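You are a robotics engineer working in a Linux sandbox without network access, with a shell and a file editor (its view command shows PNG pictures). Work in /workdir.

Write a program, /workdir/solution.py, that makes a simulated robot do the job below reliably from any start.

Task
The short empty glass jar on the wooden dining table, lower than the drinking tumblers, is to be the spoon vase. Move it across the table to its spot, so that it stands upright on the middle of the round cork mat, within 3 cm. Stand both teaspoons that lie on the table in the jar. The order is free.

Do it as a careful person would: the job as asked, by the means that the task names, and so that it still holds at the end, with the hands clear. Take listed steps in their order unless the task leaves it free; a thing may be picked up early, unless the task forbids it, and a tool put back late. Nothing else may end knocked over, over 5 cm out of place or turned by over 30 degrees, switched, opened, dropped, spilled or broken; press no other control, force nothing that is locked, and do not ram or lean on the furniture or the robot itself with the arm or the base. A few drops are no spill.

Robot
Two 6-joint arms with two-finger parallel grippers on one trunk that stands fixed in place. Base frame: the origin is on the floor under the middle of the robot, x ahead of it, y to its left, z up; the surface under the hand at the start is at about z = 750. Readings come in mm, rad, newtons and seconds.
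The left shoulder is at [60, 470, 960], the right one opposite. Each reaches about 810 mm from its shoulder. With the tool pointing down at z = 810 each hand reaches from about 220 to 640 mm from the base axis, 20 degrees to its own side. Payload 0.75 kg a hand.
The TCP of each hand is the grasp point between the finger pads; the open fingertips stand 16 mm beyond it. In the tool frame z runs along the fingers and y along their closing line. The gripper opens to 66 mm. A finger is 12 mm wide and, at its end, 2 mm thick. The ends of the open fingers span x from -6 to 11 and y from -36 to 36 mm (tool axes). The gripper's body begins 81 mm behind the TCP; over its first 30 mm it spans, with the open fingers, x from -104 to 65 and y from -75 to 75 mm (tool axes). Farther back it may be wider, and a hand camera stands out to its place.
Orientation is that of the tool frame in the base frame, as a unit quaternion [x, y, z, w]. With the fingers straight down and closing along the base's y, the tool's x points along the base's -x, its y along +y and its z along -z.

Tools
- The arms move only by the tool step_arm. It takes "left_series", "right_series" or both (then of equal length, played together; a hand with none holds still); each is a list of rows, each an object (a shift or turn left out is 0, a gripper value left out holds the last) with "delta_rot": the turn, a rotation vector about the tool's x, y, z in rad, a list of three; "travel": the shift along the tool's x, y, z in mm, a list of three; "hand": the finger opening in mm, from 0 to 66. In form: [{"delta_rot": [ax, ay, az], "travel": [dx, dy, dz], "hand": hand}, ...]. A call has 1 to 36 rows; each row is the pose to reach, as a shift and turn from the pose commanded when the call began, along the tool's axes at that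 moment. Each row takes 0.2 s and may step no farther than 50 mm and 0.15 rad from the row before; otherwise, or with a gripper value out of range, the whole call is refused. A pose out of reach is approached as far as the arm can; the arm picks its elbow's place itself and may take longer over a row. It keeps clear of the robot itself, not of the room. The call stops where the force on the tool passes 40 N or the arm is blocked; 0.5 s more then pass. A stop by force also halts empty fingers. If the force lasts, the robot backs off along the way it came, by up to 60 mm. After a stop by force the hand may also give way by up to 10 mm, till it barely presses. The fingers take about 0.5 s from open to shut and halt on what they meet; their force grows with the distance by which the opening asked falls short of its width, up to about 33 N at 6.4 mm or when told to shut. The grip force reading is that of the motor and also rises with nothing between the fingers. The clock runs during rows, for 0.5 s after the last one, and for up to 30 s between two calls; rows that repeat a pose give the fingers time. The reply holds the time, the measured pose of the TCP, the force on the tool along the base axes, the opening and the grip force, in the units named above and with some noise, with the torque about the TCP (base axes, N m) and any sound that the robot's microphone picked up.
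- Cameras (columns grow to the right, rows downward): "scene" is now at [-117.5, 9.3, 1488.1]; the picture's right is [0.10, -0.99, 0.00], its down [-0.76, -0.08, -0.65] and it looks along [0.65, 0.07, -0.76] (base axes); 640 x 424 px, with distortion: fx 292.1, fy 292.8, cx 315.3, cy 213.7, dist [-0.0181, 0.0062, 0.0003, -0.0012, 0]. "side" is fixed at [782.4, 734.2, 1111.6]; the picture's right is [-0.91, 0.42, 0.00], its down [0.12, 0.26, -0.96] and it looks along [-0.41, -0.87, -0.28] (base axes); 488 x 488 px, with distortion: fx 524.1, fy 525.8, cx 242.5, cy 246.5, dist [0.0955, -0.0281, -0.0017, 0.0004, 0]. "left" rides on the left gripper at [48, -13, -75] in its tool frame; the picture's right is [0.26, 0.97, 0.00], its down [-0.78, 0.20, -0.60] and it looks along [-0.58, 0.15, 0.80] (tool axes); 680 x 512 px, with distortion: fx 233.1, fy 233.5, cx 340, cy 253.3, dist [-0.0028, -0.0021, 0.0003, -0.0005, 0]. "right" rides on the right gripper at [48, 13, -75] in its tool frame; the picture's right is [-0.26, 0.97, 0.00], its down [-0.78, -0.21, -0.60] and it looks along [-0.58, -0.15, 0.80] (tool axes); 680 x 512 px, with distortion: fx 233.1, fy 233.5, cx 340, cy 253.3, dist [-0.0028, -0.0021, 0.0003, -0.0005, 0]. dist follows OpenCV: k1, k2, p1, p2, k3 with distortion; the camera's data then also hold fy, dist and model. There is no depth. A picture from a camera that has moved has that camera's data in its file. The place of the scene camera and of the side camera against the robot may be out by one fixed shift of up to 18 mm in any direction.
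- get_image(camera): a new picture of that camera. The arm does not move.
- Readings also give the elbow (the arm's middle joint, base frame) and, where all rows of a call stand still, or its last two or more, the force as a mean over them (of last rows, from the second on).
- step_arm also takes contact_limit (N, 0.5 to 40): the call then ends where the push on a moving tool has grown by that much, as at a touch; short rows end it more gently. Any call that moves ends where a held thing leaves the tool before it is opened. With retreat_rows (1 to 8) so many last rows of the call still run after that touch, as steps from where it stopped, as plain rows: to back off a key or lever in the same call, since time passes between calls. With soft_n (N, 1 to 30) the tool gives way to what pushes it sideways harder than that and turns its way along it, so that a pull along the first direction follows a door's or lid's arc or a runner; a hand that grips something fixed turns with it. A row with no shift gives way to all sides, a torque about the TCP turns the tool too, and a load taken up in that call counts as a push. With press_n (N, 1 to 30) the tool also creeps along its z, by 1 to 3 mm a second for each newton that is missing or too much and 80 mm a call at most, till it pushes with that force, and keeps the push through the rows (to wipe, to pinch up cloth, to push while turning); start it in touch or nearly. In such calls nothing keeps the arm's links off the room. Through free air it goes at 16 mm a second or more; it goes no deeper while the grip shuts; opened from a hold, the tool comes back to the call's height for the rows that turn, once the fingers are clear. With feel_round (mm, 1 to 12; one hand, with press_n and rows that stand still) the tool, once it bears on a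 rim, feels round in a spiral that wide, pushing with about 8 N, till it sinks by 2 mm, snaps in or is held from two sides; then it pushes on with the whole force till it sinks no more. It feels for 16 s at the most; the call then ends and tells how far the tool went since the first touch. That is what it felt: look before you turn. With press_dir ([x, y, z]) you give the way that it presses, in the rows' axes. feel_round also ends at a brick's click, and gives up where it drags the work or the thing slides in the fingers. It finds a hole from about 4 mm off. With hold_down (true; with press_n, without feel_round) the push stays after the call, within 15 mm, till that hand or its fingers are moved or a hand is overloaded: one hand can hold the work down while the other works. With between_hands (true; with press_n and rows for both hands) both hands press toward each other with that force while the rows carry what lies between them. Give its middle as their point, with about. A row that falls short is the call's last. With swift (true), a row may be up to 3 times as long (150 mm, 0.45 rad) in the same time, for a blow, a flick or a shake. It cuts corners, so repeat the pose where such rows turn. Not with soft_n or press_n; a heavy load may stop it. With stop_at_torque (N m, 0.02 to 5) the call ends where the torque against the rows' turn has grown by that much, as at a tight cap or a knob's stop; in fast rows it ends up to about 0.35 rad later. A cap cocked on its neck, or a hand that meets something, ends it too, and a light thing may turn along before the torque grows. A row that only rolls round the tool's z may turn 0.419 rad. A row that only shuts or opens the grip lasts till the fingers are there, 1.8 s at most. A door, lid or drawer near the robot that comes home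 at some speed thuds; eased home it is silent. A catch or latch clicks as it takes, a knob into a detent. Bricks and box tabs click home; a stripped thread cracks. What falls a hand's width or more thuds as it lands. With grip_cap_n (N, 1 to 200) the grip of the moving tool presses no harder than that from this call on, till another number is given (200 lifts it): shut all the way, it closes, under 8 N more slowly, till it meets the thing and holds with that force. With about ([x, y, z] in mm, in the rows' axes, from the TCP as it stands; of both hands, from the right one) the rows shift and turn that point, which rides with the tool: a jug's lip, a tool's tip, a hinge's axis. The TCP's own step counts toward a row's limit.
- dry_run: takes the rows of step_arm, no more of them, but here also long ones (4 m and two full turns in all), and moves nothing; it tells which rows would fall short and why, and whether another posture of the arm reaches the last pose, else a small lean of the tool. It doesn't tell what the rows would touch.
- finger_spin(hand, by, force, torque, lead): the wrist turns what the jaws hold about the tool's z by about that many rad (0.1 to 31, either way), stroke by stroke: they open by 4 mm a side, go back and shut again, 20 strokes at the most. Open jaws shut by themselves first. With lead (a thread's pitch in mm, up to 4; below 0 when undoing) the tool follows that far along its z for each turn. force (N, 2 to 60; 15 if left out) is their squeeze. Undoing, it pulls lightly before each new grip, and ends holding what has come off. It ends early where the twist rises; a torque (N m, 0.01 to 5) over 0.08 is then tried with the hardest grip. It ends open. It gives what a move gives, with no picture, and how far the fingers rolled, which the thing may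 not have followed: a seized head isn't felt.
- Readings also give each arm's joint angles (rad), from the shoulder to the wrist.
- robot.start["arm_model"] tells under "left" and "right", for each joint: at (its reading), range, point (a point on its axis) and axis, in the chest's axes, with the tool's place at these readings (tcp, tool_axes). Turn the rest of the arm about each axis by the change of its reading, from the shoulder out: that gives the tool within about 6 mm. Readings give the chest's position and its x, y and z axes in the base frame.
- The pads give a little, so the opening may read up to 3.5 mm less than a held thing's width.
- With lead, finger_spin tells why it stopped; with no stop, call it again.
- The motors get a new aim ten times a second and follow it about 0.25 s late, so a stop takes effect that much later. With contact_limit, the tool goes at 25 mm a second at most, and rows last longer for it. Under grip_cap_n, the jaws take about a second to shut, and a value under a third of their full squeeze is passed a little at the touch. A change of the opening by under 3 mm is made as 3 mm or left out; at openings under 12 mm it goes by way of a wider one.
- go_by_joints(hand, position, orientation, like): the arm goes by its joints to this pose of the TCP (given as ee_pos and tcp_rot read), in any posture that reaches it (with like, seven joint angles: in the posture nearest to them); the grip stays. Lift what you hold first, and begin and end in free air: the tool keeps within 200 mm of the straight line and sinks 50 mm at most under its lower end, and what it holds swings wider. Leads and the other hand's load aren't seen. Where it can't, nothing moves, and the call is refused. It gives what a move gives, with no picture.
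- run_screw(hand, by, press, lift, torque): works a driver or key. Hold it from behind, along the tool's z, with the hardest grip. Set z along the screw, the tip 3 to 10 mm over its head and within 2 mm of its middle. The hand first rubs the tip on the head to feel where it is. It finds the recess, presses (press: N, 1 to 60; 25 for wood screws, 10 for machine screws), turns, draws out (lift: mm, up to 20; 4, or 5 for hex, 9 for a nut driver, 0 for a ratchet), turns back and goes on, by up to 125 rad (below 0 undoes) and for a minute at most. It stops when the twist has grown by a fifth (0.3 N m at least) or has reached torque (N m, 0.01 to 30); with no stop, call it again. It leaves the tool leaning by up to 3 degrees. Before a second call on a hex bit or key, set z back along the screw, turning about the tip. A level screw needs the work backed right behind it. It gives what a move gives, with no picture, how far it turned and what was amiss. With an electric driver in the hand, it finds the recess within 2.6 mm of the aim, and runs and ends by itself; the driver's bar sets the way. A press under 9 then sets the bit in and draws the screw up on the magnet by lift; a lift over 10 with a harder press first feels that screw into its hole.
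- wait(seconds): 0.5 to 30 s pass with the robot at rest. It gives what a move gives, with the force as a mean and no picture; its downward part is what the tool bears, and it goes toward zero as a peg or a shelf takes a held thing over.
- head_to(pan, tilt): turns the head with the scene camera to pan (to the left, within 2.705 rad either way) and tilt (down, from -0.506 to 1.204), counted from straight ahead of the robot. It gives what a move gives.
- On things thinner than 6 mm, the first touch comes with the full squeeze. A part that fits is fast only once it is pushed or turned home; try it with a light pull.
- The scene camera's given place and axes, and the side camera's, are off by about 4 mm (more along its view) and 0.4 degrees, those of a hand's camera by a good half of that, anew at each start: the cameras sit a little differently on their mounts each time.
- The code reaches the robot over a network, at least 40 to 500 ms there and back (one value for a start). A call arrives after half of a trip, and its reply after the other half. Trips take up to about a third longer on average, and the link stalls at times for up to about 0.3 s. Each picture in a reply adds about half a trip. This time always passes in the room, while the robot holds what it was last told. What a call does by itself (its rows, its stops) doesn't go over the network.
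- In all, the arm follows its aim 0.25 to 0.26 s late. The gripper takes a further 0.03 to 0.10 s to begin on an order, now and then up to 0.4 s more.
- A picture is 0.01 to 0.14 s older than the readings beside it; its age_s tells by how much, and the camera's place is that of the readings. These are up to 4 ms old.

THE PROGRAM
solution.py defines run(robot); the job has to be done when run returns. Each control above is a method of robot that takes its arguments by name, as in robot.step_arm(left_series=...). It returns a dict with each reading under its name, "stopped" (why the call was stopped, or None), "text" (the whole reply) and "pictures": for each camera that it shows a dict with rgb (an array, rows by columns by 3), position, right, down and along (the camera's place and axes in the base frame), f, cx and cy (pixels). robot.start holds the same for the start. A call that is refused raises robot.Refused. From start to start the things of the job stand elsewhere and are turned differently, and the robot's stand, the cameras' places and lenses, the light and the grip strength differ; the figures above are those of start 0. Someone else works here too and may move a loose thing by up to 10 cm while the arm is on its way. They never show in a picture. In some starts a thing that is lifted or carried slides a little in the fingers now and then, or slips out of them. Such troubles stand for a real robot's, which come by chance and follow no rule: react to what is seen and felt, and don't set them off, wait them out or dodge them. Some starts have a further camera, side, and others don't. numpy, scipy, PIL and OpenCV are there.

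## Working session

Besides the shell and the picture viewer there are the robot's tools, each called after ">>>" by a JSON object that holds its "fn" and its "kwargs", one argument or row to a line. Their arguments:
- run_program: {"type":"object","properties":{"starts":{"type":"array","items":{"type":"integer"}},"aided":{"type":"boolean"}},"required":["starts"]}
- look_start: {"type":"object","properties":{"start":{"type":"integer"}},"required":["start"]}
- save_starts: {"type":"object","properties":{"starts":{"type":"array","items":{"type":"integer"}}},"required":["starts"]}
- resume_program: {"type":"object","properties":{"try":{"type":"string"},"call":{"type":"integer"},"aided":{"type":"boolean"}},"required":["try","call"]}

Start 0 reads:
t: 0.0
left_ee_pos: [287.7, 39.2, 1061.0]
left_tcp_rot: [0.0, 1.0, 0.006, -0.003]
left_contact_force: [-0.5, 1.0, -0.8]
left_torque: [-0.05, 0.0, -0.04]
left_grip_width: 66.0
left_finger_force: 0.1
left_joint angles: [1.084, 0.506, 0.0, 0.838, 0.002, 1.812, 1.084]
left_elbow: [152.0, 294.9, 1192.8]
right_ee_pos: [299.5, -189.5, 1110.1]
right_tcp_rot: [-0.001, 1.0, -0.004, -0.003]
right_contact_force: [-0.2, 0.0, 0.1]
right_torque: [0.03, -0.02, 0.01]
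right_grip_width: 66.0
right_finger_force: 0.1
right_joint angles: [0.864, 0.054, 0.0, 1.339, 0.0, 1.761, 0.862]
right_elbow: [108.8, -412.0, 1256.0]
chest position: [0.1, -0.0, 960.0]
chest axes: [[1.0, 0.0, 0.0], [0.0, 1.0, 0.0], [0.0, 0.0, 1.0]]
head pan, tilt: [0.105, 0.864]
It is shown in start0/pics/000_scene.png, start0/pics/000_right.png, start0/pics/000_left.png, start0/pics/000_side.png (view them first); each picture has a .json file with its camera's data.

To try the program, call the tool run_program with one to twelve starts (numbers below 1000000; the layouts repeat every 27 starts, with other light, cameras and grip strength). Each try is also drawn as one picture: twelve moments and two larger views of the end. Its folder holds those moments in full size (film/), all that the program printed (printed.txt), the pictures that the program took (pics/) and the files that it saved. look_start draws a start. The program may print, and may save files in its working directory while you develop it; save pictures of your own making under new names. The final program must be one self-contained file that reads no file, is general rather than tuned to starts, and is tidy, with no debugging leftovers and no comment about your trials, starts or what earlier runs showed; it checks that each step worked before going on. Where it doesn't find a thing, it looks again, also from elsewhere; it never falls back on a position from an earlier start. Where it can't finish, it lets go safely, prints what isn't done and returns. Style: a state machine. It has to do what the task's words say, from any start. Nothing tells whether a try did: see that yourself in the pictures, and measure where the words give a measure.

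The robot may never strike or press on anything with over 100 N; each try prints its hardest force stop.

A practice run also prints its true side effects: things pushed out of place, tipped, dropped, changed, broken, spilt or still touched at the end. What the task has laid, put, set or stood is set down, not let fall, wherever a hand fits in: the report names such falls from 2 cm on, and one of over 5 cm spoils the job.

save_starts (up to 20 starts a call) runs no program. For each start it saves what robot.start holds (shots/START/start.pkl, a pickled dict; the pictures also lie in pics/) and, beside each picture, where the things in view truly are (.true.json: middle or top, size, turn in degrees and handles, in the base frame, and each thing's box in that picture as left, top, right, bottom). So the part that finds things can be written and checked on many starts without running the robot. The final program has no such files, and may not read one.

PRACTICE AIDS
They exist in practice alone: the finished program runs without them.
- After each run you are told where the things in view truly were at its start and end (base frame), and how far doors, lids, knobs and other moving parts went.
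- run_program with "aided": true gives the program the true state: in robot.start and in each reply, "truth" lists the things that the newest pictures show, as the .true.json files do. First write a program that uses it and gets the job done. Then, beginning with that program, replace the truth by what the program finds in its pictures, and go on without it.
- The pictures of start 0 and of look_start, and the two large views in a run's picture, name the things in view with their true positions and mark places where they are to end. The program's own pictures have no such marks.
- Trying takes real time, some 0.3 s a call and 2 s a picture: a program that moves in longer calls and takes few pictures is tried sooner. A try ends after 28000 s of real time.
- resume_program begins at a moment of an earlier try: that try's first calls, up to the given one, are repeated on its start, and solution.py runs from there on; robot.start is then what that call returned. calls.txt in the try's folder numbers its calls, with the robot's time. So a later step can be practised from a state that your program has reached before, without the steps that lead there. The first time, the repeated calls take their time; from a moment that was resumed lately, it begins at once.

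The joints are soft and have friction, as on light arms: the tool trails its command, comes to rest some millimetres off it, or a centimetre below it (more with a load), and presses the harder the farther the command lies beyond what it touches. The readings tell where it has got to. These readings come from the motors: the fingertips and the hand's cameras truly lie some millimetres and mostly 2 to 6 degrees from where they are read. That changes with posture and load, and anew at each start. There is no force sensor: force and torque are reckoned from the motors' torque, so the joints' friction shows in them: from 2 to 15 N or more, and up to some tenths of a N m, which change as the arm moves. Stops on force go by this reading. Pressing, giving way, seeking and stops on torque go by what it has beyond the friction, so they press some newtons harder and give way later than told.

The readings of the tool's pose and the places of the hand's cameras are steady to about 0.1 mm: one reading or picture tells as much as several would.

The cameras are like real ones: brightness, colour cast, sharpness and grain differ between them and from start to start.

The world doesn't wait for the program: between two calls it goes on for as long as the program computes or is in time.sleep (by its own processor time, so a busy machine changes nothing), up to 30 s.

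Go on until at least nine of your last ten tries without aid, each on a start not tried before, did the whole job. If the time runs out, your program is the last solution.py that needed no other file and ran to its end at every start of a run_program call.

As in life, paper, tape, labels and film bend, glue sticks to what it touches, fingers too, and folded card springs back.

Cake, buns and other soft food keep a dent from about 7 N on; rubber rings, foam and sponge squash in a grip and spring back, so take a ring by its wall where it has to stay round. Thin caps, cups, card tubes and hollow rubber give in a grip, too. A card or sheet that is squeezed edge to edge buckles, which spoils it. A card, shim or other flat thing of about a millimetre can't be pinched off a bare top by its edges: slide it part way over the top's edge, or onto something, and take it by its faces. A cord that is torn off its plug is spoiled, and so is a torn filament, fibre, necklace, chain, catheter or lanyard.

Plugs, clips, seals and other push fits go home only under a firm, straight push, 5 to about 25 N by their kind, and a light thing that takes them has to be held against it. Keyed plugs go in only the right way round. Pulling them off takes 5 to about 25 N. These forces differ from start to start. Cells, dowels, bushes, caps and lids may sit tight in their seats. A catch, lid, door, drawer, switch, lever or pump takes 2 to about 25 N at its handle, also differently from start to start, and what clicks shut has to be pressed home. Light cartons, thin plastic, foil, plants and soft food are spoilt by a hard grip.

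```bash
cd /workdir; ls -laR . | head -50; cat start0/pics/*.json; nproc; free -g; python3 -c "import cv2, scipy, numpy; print(cv2.__version__, scipy.__version__, numpy.__version__)"; pip list 2>/dev/null
```

```text
.:
total 16
drwxr-xr-x  4 agent agent 4096 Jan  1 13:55 .
drwxr-xr-x 22 root  root  4096 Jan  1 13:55 ..
drwxr-xr-x  2 agent agent 4096 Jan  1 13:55 pics
drwxr-xr-x  3 agent agent 4096 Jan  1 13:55 start0

./pics:
total 8
drwxr-xr-x 2 agent agent 4096 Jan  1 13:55 .
drwxr-xr-x 4 agent agent 4096 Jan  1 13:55 ..

./start0:
total 12
drwxr-xr-x 3 agent agent 4096 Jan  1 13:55 .
drwxr-xr-x 4 agent agent 4096 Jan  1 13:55 ..
drwxr-xr-x 2 agent agent 4096 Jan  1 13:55 pics

./start0/pics:
total 1588
drwxr-xr-x 2 agent agent   4096 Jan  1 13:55 .
drwxr-xr-x 3 agent agent   4096 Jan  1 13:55 ..
-rw-r--r-- 1 agent agent    275 Jan  1  1970 000_left.json
-rw-r--r-- 1 agent agent 414806 Jan  1  1970 000_left.png
-rw-r--r-- 1 agent agent    279 Jan  1  1970 000_right.json
-rw-r--r-- 1 agent agent 450392 Jan  1  1970 000_right.png
-rw-r--r-- 1 agent agent    273 Jan  1  1970 000_scene.json
-rw-r--r-- 1 agent agent 414864 Jan  1  1970 000_scene.png
-rw-r--r-- 1 agent agent    274 Jan  1  1970 000_side.json
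-rw-r--r-- 1 agent agent 314016 Jan  1  1970 000_side.png
{"position": [240.8, 26.0, 1135.0], "right": [-0.2562, 0.9666, 0.0133], "down": [0.7804, 0.1987, 0.5929], "along": [0.5703, 0.1624, -0.8052], "f": 233.1, "cx": 340.0, "cy": 253.3, "fy": 233.5, "dist": [-0.0028, -0.0021, 0.0003, -0.0005, 0], "model": "radial", "age_s": 0.021}{"position": [252.3, -176.6, 1185.1], "right": [0.2543, 0.9671, -0.0115], "down": [0.7801, -0.1981, 0.5934], "along": [0.5716, -0.1599, -0.8048], "f": 233.1, "cx": 340.0, "cy": 253.3, "fy": 233.5, "dist": [-0.0028, -0.0021, 0.0003, -0.0005, 0], "model": "radial", "age_s": 0.033}{"position": [-117.5, 9.3, 1488.1], "right": [0.1042, -0.9946, 0.0], "down": [-0.7561, -0.0792, -0.6496], "along": [0.646, 0.0677, -0.7603], "f": 292.1, "cx": 315.3, "cy": 213.7, "fy": 292.8, "dist": [-0.0181, 0.0062, 0.0003, -0.0012, 0], "model": "radial", "age_s": 0.036}{"position": [782.4, 734.2, 1111.6], "right": [-0.906, 0.4234, 0.0], "down": [0.1202, 0.2572, -0.9588], "along": [-0.4059, -0.8687, -0.2839], "f": 524.1, "cx": 242.5, "cy": 246.5, "fy": 525.8, "dist": [0.0955, -0.0281, -0.0017, 0.0004, 0], "model": "radial", "age_s": 0.072}2
               total        used        free      shared  buff/cache   available
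Mem:               3           0           3           0           0           3
Swap:              0           0           0
4.12.0 1.16.1 2.3.5
```

View /workdir/start0/pics/000_scene.png

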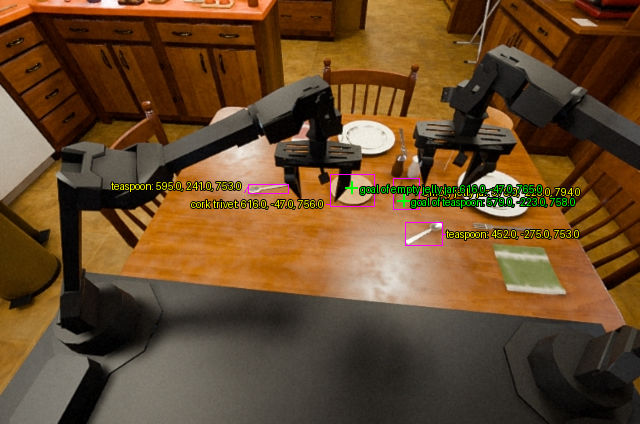

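View /workdir/start0/pics/000_right.png

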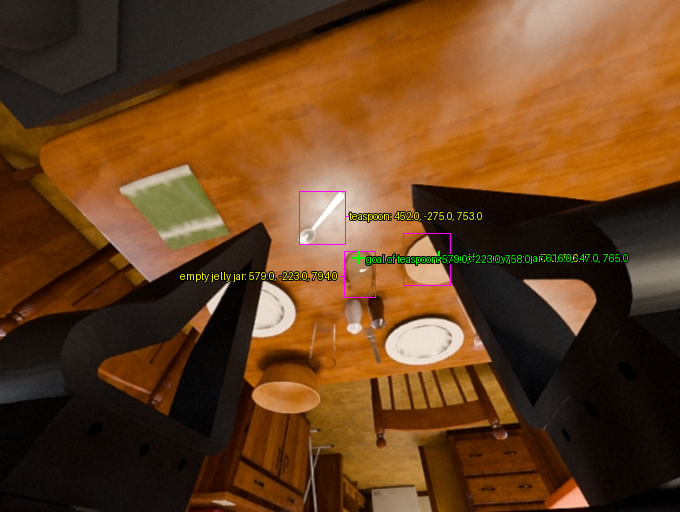

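View /workdir/start0/pics/000_left.png

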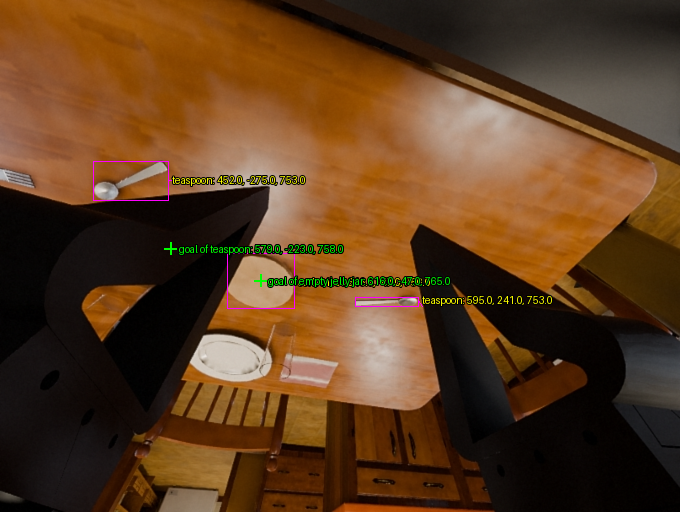

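View /workdir/start0/pics/000_side.png

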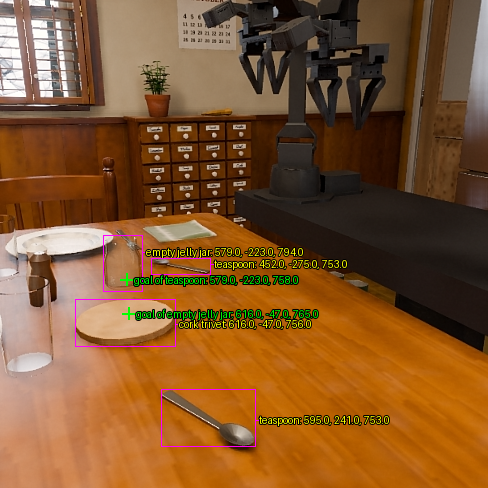

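>>> {"fn": "save_starts", "kwargs": {
  "starts": [0,1,2,3,4,5,6,7,8,9,10,11,12,13,14,15,16,17,18,19]
}}

```text
shots/0: start.pkl, pics/000_scene.true.json, pics/000_right.true.json, pics/000_left.true.json, pics/000_side.true.json
shots/1: start.pkl, pics/000_scene.true.json, pics/000_right.true.json, pics/000_left.true.json, pics/000_side.true.json
shots/2: start.pkl, pics/000_scene.true.json, pics/000_right.true.json, pics/000_left.true.json, pics/000_side.true.json
shots/3: start.pkl, pics/000_scene.true.json, pics/000_right.true.json, pics/000_left.true.json, pics/000_side.true.json
shots/4: start.pkl, pics/000_scene.true.json, pics/000_right.true.json, pics/000_left.true.json, pics/000_side.true.json
shots/5: start.pkl, pics/000_scene.true.json, pics/000_right.true.json, pics/000_left.true.json, pics/000_side.true.json
shots/6: start.pkl, pics/000_scene.true.json, pics/000_right.true.json, pics/000_left.true.json, pics/000_side.true.json
shots/7: start.pkl, pics/000_scene.true.json, pics/000_right.true.json, pics/000_left.true.json, pics/000_side.true.json
shots/8: start.pkl, pics/000_scene.true.json, pics/000_right.true.json, pics/000_left.true.json, pics/000_side.true.json
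shots/9: start.pkl, pics/000_scene.true.json, pics/000_right.true.json, pics/000_left.true.json, pics/000_side.true.json
shots/10: start.pkl, pics/000_scene.true.json, pics/000_right.true.json, pics/000_left.true.json, pics/000_side.true.json
shots/11: start.pkl, pics/000_scene.true.json, pics/000_right.true.json, pics/000_left.true.json, pics/000_side.true.json
shots/12: start.pkl, pics/000_scene.true.json, pics/000_right.true.json, pics/000_left.true.json, pics/000_side.true.json
shots/13: start.pkl, pics/000_scene.true.json, pics/000_right.true.json, pics/000_left.true.json, pics/000_side.true.json
shots/14: start.pkl, pics/000_scene.true.json, pics/000_right.true.json, pics/000_left.true.json, pics/000_side.true.json
shots/15: start.pkl, pics/000_scene.true.json, pics/000_right.true.json, pics/000_left.true.json, pics/000_side.true.json
shots/16: start.pkl, pics/000_scene.true.json, pics/000_right.true.json, pics/000_left.true.json, pics/000_side.true.json
shots/17: start.pkl, pics/000_scene.true.json, pics/000_right.true.json, pics/000_left.true.json, pics/000_side.true.json
shots/18: start.pkl, pics/000_scene.true.json, pics/000_right.true.json, pics/000_left.true.json, pics/000_side.true.json
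shots/19: start.pkl, pics/000_scene.true.json, pics/000_right.true.json, pics/000_left.true.json, pics/000_side.true.json
```

```bash
cd /workdir; ls shots/0 shots/0/pics; cat shots/0/pics/000_scene.true.json; echo; cat shots/0/pics/000_side.true.json; python3 -c "
import pickle
s=pickle.load(open('shots/0/start.pkl','rb'))
for k,v in s.items():
    if k=='pictures':
        for c,p in v.items(): print(c,{a:(b if a!='rgb' else b.shape) for a,b in p.items()})
    else: print(k,':',v)
"; python3 --version; which gcc g++ cc; python3 -c "import torch"; python3 -c "import sklearn"; python3 -c "import numba"; python3 -c "import matplotlib"
```

```text
shots/0:
pics
start.pkl

shots/0/pics:
000_left.json
000_left.png
000_left.true.json
000_right.json
000_right.png
000_right.true.json
000_scene.json
000_scene.png
000_scene.true.json
000_side.json
000_side.png
000_side.true.json
{"time_s": 0.0, "things": [{"name": "empty jelly jar", "centre": [579.0, -223.0, 794.0], "size": [68.0, 66.0, 88.0], "yaw": 29.0, "tilt": 0, "foot_top_z": [750.0, 838.0], "box": [393, 178, 419, 209]}, {"name": "cork trivet", "centre": [616.0, -47.0, 756.0], "size": [150.0, 150.0, 12.0], "yaw": 16.0, "tilt": 0, "foot_top_z": [750.0, 762.0], "box": [330, 174, 374, 206]}, {"name": "teaspoon", "centre": [595.0, 241.0, 753.0], "size": [144.0, 29.0, 7.0], "yaw": 110.0, "tilt": 0, "foot_top_z": [750.0, 757.0], "box": [248, 184, 288, 193]}, {"name": "teaspoon", "centre": [452.0, -275.0, 753.0], "size": [144.0, 29.0, 7.0], "yaw": -54.0, "tilt": 0, "foot_top_z": [750.0, 757.0], "box": [405, 222, 442, 245]}]}
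{"time_s": 0.0, "things": [{"name": "empty jelly jar", "centre": [579.0, -223.0, 794.0], "size": [68.0, 66.0, 88.0], "yaw": 29.0, "tilt": 0, "foot_top_z": [750.0, 838.0], "box": [103, 235, 142, 291]}, {"name": "cork trivet", "centre": [616.0, -47.0, 756.0], "size": [150.0, 150.0, 12.0], "yaw": 16.0, "tilt": 0, "foot_top_z": [750.0, 762.0], "box": [75, 299, 175, 346]}, {"name": "teaspoon", "centre": [595.0, 241.0, 753.0], "size": [144.0, 29.0, 7.0], "yaw": 110.0, "tilt": 0, "foot_top_z": [750.0, 757.0], "box": [161, 389, 255, 446]}, {"name": "teaspoon", "centre": [452.0, -275.0, 753.0], "size": [144.0, 29.0, 7.0], "yaw": -54.0, "tilt": 0, "foot_top_z": [750.0, 757.0], "box": [151, 258, 210, 274]}]}stopped : None
text : t: 0.0
left_ee_pos: [287.7, 39.2, 1061.0]
left_tcp_rot: [0.0, 1.0, 0.006, -0.003]
left_contact_force: [-0.5, 1.0, -0.8]
left_torque: [-0.05, 0.0, -0.04]
left_grip_width: 66.0
left_finger_force: 0.1
left_joint angles: [1.084, 0.506, 0.0, 0.838, 0.002, 1.812, 1.084]
left_elbow: [152.0, 294.9, 1192.8]
right_ee_pos: [299.5, -189.5, 1110.1]
right_tcp_rot: [-0.001, 1.0, -0.004, -0.003]
right_contact_force: [-0.2, 0.0, 0.1]
right_torque: [0.03, -0.02, 0.01]
right_grip_width: 66.0
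right_finger_force: 0.1
right_joint angles: [0.864, 0.054, 0.0, 1.339, 0.0, 1.761, 0.862]
right_elbow: [108.8, -412.0, 1256.0]
chest position: [0.1, -0.0, 960.0]
chest axes: [[1.0, 0.0, 0.0], [0.0, 1.0, 0.0], [0.0, 0.0, 1.0]]
head pan, tilt: [0.105, 0.864]
t : 0.0
left_ee_pos : [287.7, 39.2, 1061.0]
left_tcp_rot : [0.0, 1.0, 0.006, -0.003]
left_contact_force : [-0.5, 1.0, -0.8]
left_torque : [-0.05, 0.0, -0.04]
left_grip_width : 66.0
left_finger_force : 0.1
left_joint angles : [1.084, 0.506, 0.0, 0.838, 0.002, 1.812, 1.084]
left_elbow : [152.0, 294.9, 1192.8]
right_ee_pos : [299.5, -189.5, 1110.1]
right_tcp_rot : [-0.001, 1.0, -0.004, -0.003]
right_contact_force : [-0.2, 0.0, 0.1]
right_torque : [0.03, -0.02, 0.01]
right_grip_width : 66.0
right_finger_force : 0.1
right_joint angles : [0.864, 0.054, 0.0, 1.339, 0.0, 1.761, 0.862]
right_elbow : [108.8, -412.0, 1256.0]
chest position : [0.1, -0.0, 960.0]
chest axes : [[1.0, 0.0, 0.0], [0.0, 1.0, 0.0], [0.0, 0.0, 1.0]]
head pan, tilt : [0.105, 0.864]
scene {'position': array([-117.5,    9.3, 1488.1]), 'right': array([ 0.1042, -0.9946,  0.    ]), 'down': array([-0.7561, -0.0792, -0.6496]), 'along': array([ 0.646 ,  0.0677, -0.7603]), 'f': 292.1, 'cx': 315.3, 'cy': 213.7, 'fy': 292.8, 'dist': array([-0.0181,  0.0062,  0.0003, -0.0012,  0.    ]), 'model': 'radial', 'age_s': 0.036, 'rgb': (424, 640, 3)}
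right {'position': array([ 252.3, -176.6, 1185.1]), 'right': array([ 0.2543,  0.9671, -0.0115]), 'down': array([ 0.7801, -0.1981,  0.5934]), 'along': array([ 0.5716, -0.1599, -0.8048]), 'f': 233.1, 'cx': 340.0, 'cy': 253.3, 'fy': 233.5, 'dist': array([-0.0028, -0.0021,  0.0003, -0.0005,  0.    ]), 'model': 'radial', 'age_s': 0.033, 'rgb': (512, 680, 3)}
left {'position': array([ 240.8,   26. , 1135. ]), 'right': array([-0.2562,  0.9666,  0.0133]), 'down': array([0.7804, 0.1987, 0.5929]), 'along': array([ 0.5703,  0.1624, -0.8052]), 'f': 233.1, 'cx': 340.0, 'cy': 253.3, 'fy': 233.5, 'dist': array([-0.0028, -0.0021,  0.0003, -0.0005,  0.    ]), 'model': 'radial', 'age_s': 0.021, 'rgb': (512, 680, 3)}
side {'position': array([ 782.4,  734.2, 1111.6]), 'right': array([-0.906 ,  0.4234,  0.    ]), 'down': array([ 0.1202,  0.2572, -0.9588]), 'along': array([-0.4059, -0.8687, -0.2839]), 'f': 524.1, 'cx': 242.5, 'cy': 246.5, 'fy': 525.8, 'dist': array([ 0.0955, -0.0281, -0.0017,  0.0004,  0.    ]), 'model': 'radial', 'age_s': 0.072, 'rgb': (488, 488, 3)}
arm_model : {'left': {'at': [1.0842, 0.50684, 0.0, 0.83793, 0.00087, 1.812, 1.08333], 'range': [[-3.05433, 3.05433], [-1.81514, 1.22173], [0.0, 0.0], [0.03491, 3.10669], [-3.05433, 3.05433], [-1.8326, 2.19911], [-3.05433, 3.05433]], 'point': [[60.0, 470.0, -48.0], [60.0, 470.0, 0.0], [60.0, 470.0, 0.0], [152.4, 295.3, 233.4], [243.6, 123.0, 278.2], [289.2, 36.8, 300.6], [288.3, 38.2, 195.9]], 'axis': [[0.0, 0.0, -1.0], [0.8839, 0.4676, 0.0], [0.0, 0.0, 0.0], [0.8839, 0.4676, 0.0], [-0.4557, 0.8615, -0.2241], [0.884, 0.4674, -0.0009], [0.0079, -0.013, 0.9999]], 'slides': [False, False, False, False, False, False, False], 'tcp': [287.7, 39.4, 100.9], 'tool_axes': [[-1.0, 0.0003, 0.0071], [0.0004, 0.9999, 0.013], [-0.0071, 0.013, -0.9999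]]}, 'right': {'at': [0.86464, 0.05376, 0.0, 1.33779, -0.00035, 1.76121, 0.86237], 'range': [[-3.05433, 3.05433], [-1.81514, 1.22173], [0.0, 0.0], [0.03491, 3.10669], [-3.05433, 3.05433], [-1.8326, 2.19911], [-3.05433, 3.05433]], 'point': [[60.0, -470.0, -48.1], [60.0, -470.0, 0.0], [60.0, -470.0, 0.0], [109.1, -412.5, 296.4], [236.8, -262.7, 332.0], [300.6, -187.9, 349.8], [299.9, -188.8, 245.1]], 'axis': [[0.0, 0.0, 1.0], [-0.7609, 0.6489, 0.0], [0.0, 0.0, 0.0], [-0.7609, 0.6489, 0.0], [0.6385, 0.7487, 0.1781], [-0.7608, 0.649, -0.0004], [-0.0071, -0.0089, -0.9999]], 'slides': [False, False, False, False, False, False, False], 'tcp': [299.3, -189.6, 150.1], 'tool_axes': [[-1.0, -0.0014, 0.0063], [-0.0014, 1.0, -0.0089], [-0.0063, -0.0089, -0.9999]]}}
Python 3.13.15which: no gcc in (/usr/local/sbin:/usr/local/bin:/usr/sbin:/usr/bin:/sbin:/bin)
which: no g++ in (/usr/local/sbin:/usr/local/bin:/usr/sbin:/usr/bin:/sbin:/bin)
which: no cc in (/usr/local/sbin:/usr/local/bin:/usr/sbin:/usr/bin:/sbin:/bin)
Traceback (most recent call last):
  File "<string>", line 1, in <module>
    import torch
ModuleNotFoundError: No module named 'torch'
Traceback (most recent call last):
  File "<string>", line 1, in <module>
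    import sklearn
ModuleNotFoundError: No module named 'sklearn'
Traceback (most recent call last):
  File "<string>", line 1, in <module>
    import numba
ModuleNotFoundError: No module named 'numba'
Traceback (most recent call last):
  File "<string>", line 1, in <module>
    import matplotlib
ModuleNotFoundError: No module named 'matplotlib'
```

>>> {"fn": "save_starts", "kwargs": {
  "starts": [20,21,22,23,24,25,26,27,28,29]
}}

```text
shots/20: start.pkl, pics/000_scene.true.json, pics/000_right.true.json, pics/000_left.true.json, pics/000_side.true.json
shots/21: start.pkl, pics/000_scene.true.json, pics/000_right.true.json, pics/000_left.true.json, pics/000_side.true.json
shots/22: start.pkl, pics/000_scene.true.json, pics/000_right.true.json, pics/000_left.true.json, pics/000_side.true.json
shots/23: start.pkl, pics/000_scene.true.json, pics/000_right.true.json, pics/000_left.true.json, pics/000_side.true.json
shots/24: start.pkl, pics/000_scene.true.json, pics/000_right.true.json, pics/000_left.true.json, pics/000_side.true.json
shots/25: start.pkl, pics/000_scene.true.json, pics/000_right.true.json, pics/000_left.true.json, pics/000_side.true.json
shots/26: start.pkl, pics/000_scene.true.json, pics/000_right.true.json, pics/000_left.true.json, pics/000_side.true.json
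shots/27: start.pkl, pics/000_scene.true.json, pics/000_right.true.json, pics/000_left.true.json, pics/000_side.true.json
shots/28: start.pkl, pics/000_scene.true.json, pics/000_right.true.json, pics/000_left.true.json, pics/000_side.true.json
shots/29: start.pkl, pics/000_scene.true.json, pics/000_right.true.json, pics/000_left.true.json, pics/000_side.true.json
```

```bash
cd /workdir; cat > /tmp/list.py <<'E'
import json,glob,pickle,numpy as np
for s in range(30):
    st=pickle.load(open(f'shots/{s}/start.pkl','rb'))
    T={}
    for f in glob.glob(f'shots/{s}/pics/*.true.json'):
        for t in json.load(open(f))['things']:
            T[(t['name'],tuple(t['centre']))]=t
    print(s,list(st['pictures']), 'L',st['left_ee_pos'],'R',st['right_ee_pos'],'head',st['head pan, tilt'], 'sc',st['pictures']['scene']['position'], st['chest position'])
    for k in sorted(T): t=T[k]; print('    ',t['name'],t['centre'],t['size'],t['yaw'],t['foot_top_z'], {a:b for a,b in t.items() if a not in('name','centre','size','yaw','foot_top_z','box','tilt')})
E
python3 /tmp/list.py
```

```text
0 ['scene', 'right', 'left', 'side'] L [287.7, 39.2, 1061.0] R [299.5, -189.5, 1110.1] head [0.105, 0.864] sc [-117.5    9.3 1488.1] [0.1, -0.0, 960.0]
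     cork trivet [616.0, -47.0, 756.0] [150.0, 150.0, 12.0] 16.0 [750.0, 762.0] {}
     empty jelly jar [579.0, -223.0, 794.0] [68.0, 66.0, 88.0] 29.0 [750.0, 838.0] {}
     teaspoon [452.0, -275.0, 753.0] [144.0, 29.0, 7.0] -54.0 [750.0, 757.0] {}
     teaspoon [595.0, 241.0, 753.0] [144.0, 29.0, 7.0] 110.0 [750.0, 757.0] {}
1 ['scene', 'right', 'left', 'side'] L [342.6, 90.2, 1045.5] R [350.5, -228.7, 1071.2] head [-0.208, 0.922] sc [-122.9  -17.7 1483.1] [-0.1, -0.0, 960.0]
     cork trivet [598.0, -49.0, 756.0] [150.0, 150.0, 12.0] -17.0 [750.0, 762.0] {}
     empty jelly jar [661.0, -281.0, 794.0] [68.0, 66.0, 88.0] -63.0 [750.0, 838.0] {}
     teaspoon [464.0, -160.0, 753.0] [144.0, 29.0, 7.0] 88.0 [750.0, 757.0] {}
     teaspoon [607.0, 146.0, 753.0] [144.0, 29.0, 7.0] -89.0 [750.0, 757.0] {}
2 ['scene', 'right', 'left', 'side'] L [290.2, -8.9, 1021.4] R [360.2, -312.8, 1124.6] head [0.01, 1.047] sc [-1.3070e+02  8.0000e-01  1.4729e+03] [-0.1, -0.2, 960.1]
     cork trivet [436.0, -15.0, 756.0] [150.0, 150.0, 12.0] 168.0 [750.0, 762.0] {}
     empty jelly jar [468.0, -442.0, 794.0] [68.0, 66.0, 88.0] -74.0 [750.0, 838.0] {}
     pepper shaker [518.0, -260.0, 792.0] [44.0, 44.0, 85.0] 90.0 [750.0, 835.0] {}
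     salt shaker [518.0, -320.0, 792.0] [44.0, 44.0, 85.0] 90.0 [750.0, 835.0] {}
     teaspoon [386.0, -208.0, 753.0] [144.0, 29.0, 7.0] 157.0 [750.0, 757.0] {}
     teaspoon [407.0, 240.0, 753.0] [144.0, 29.0, 7.0] -32.0 [750.0, 757.0] {}
3 ['scene', 'right', 'left', 'side'] L [289.9, -3.8, 1022.1] R [324.9, -307.8, 1140.6] head [-0.372, 1.08] sc [-138.5  -26.8 1470.5] [0.2, -0.1, 959.9]
     cork trivet [415.0, -65.0, 756.0] [150.0, 150.0, 12.0] 106.0 [750.0, 762.0] {}
     empty jelly jar [375.0, -340.0, 794.0] [68.0, 66.0, 88.0] 89.0 [750.0, 838.0] {}
     pepper shaker [567.0, -210.0, 792.0] [44.0, 44.0, 85.0] 90.0 [750.0, 835.0] {}
     salt shaker [567.0, -270.0, 792.0] [44.0, 44.0, 85.0] 90.0 [750.0, 835.0] {}
     teaspoon [364.0, 140.0, 753.0] [144.0, 29.0, 7.0] -35.0 [750.0, 757.0] {}
     teaspoon [367.0, -190.0, 753.0] [144.0, 29.0, 7.0] 180.0 [750.0, 757.0] {}
4 ['scene', 'right', 'left', 'side'] L [353.7, 24.0, 1022.1] R [337.2, -386.4, 1076.5] head [-0.197, 0.969] sc [-126.1  -16.2 1479.2] [-0.0, 0.0, 960.1]
     cork trivet [476.0, -96.0, 756.0] [150.0, 150.0, 12.0] 155.0 [750.0, 762.0] {}
     empty jelly jar [450.0, -380.0, 794.0] [68.0, 66.0, 88.0] -89.0 [750.0, 838.0] {}Traceback (most recent call last):
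  File "/tmp/list.py", line 9, in <module>
    for k in sorted(T): t=T[k]; print('    ',t['name'],t['centre'],t['size'],t['yaw'],t['foot_top_z'], {a:b for a,b in t.items() if a not in('name','centre','size','yaw','foot_top_z','box','tilt')})
                                                                   ~^^^^^^^^
KeyError: 'size'
```

```bash
cd /workdir; mkdir -p v; cat > /tmp/mont.py <<'E'
import cv2,numpy as np
for k in range(3):
    ims=[]
    for s in range(9*k,9*k+9):
        im=cv2.imread(f'shots/{s}/pics/000_scene.png'); im=cv2.resize(im,(640,424))
        cv2.putText(im,str(s),(5,20),0,0.7,(0,255,0),2); ims.append(im)
    cv2.imwrite(f'v/m{k}.jpg',np.vstack([np.hstack(ims[i*3:i*3+3]) for i in range(3)]),[1,92])
E
python3 /tmp/mont.py
```

```text
(no output)
```

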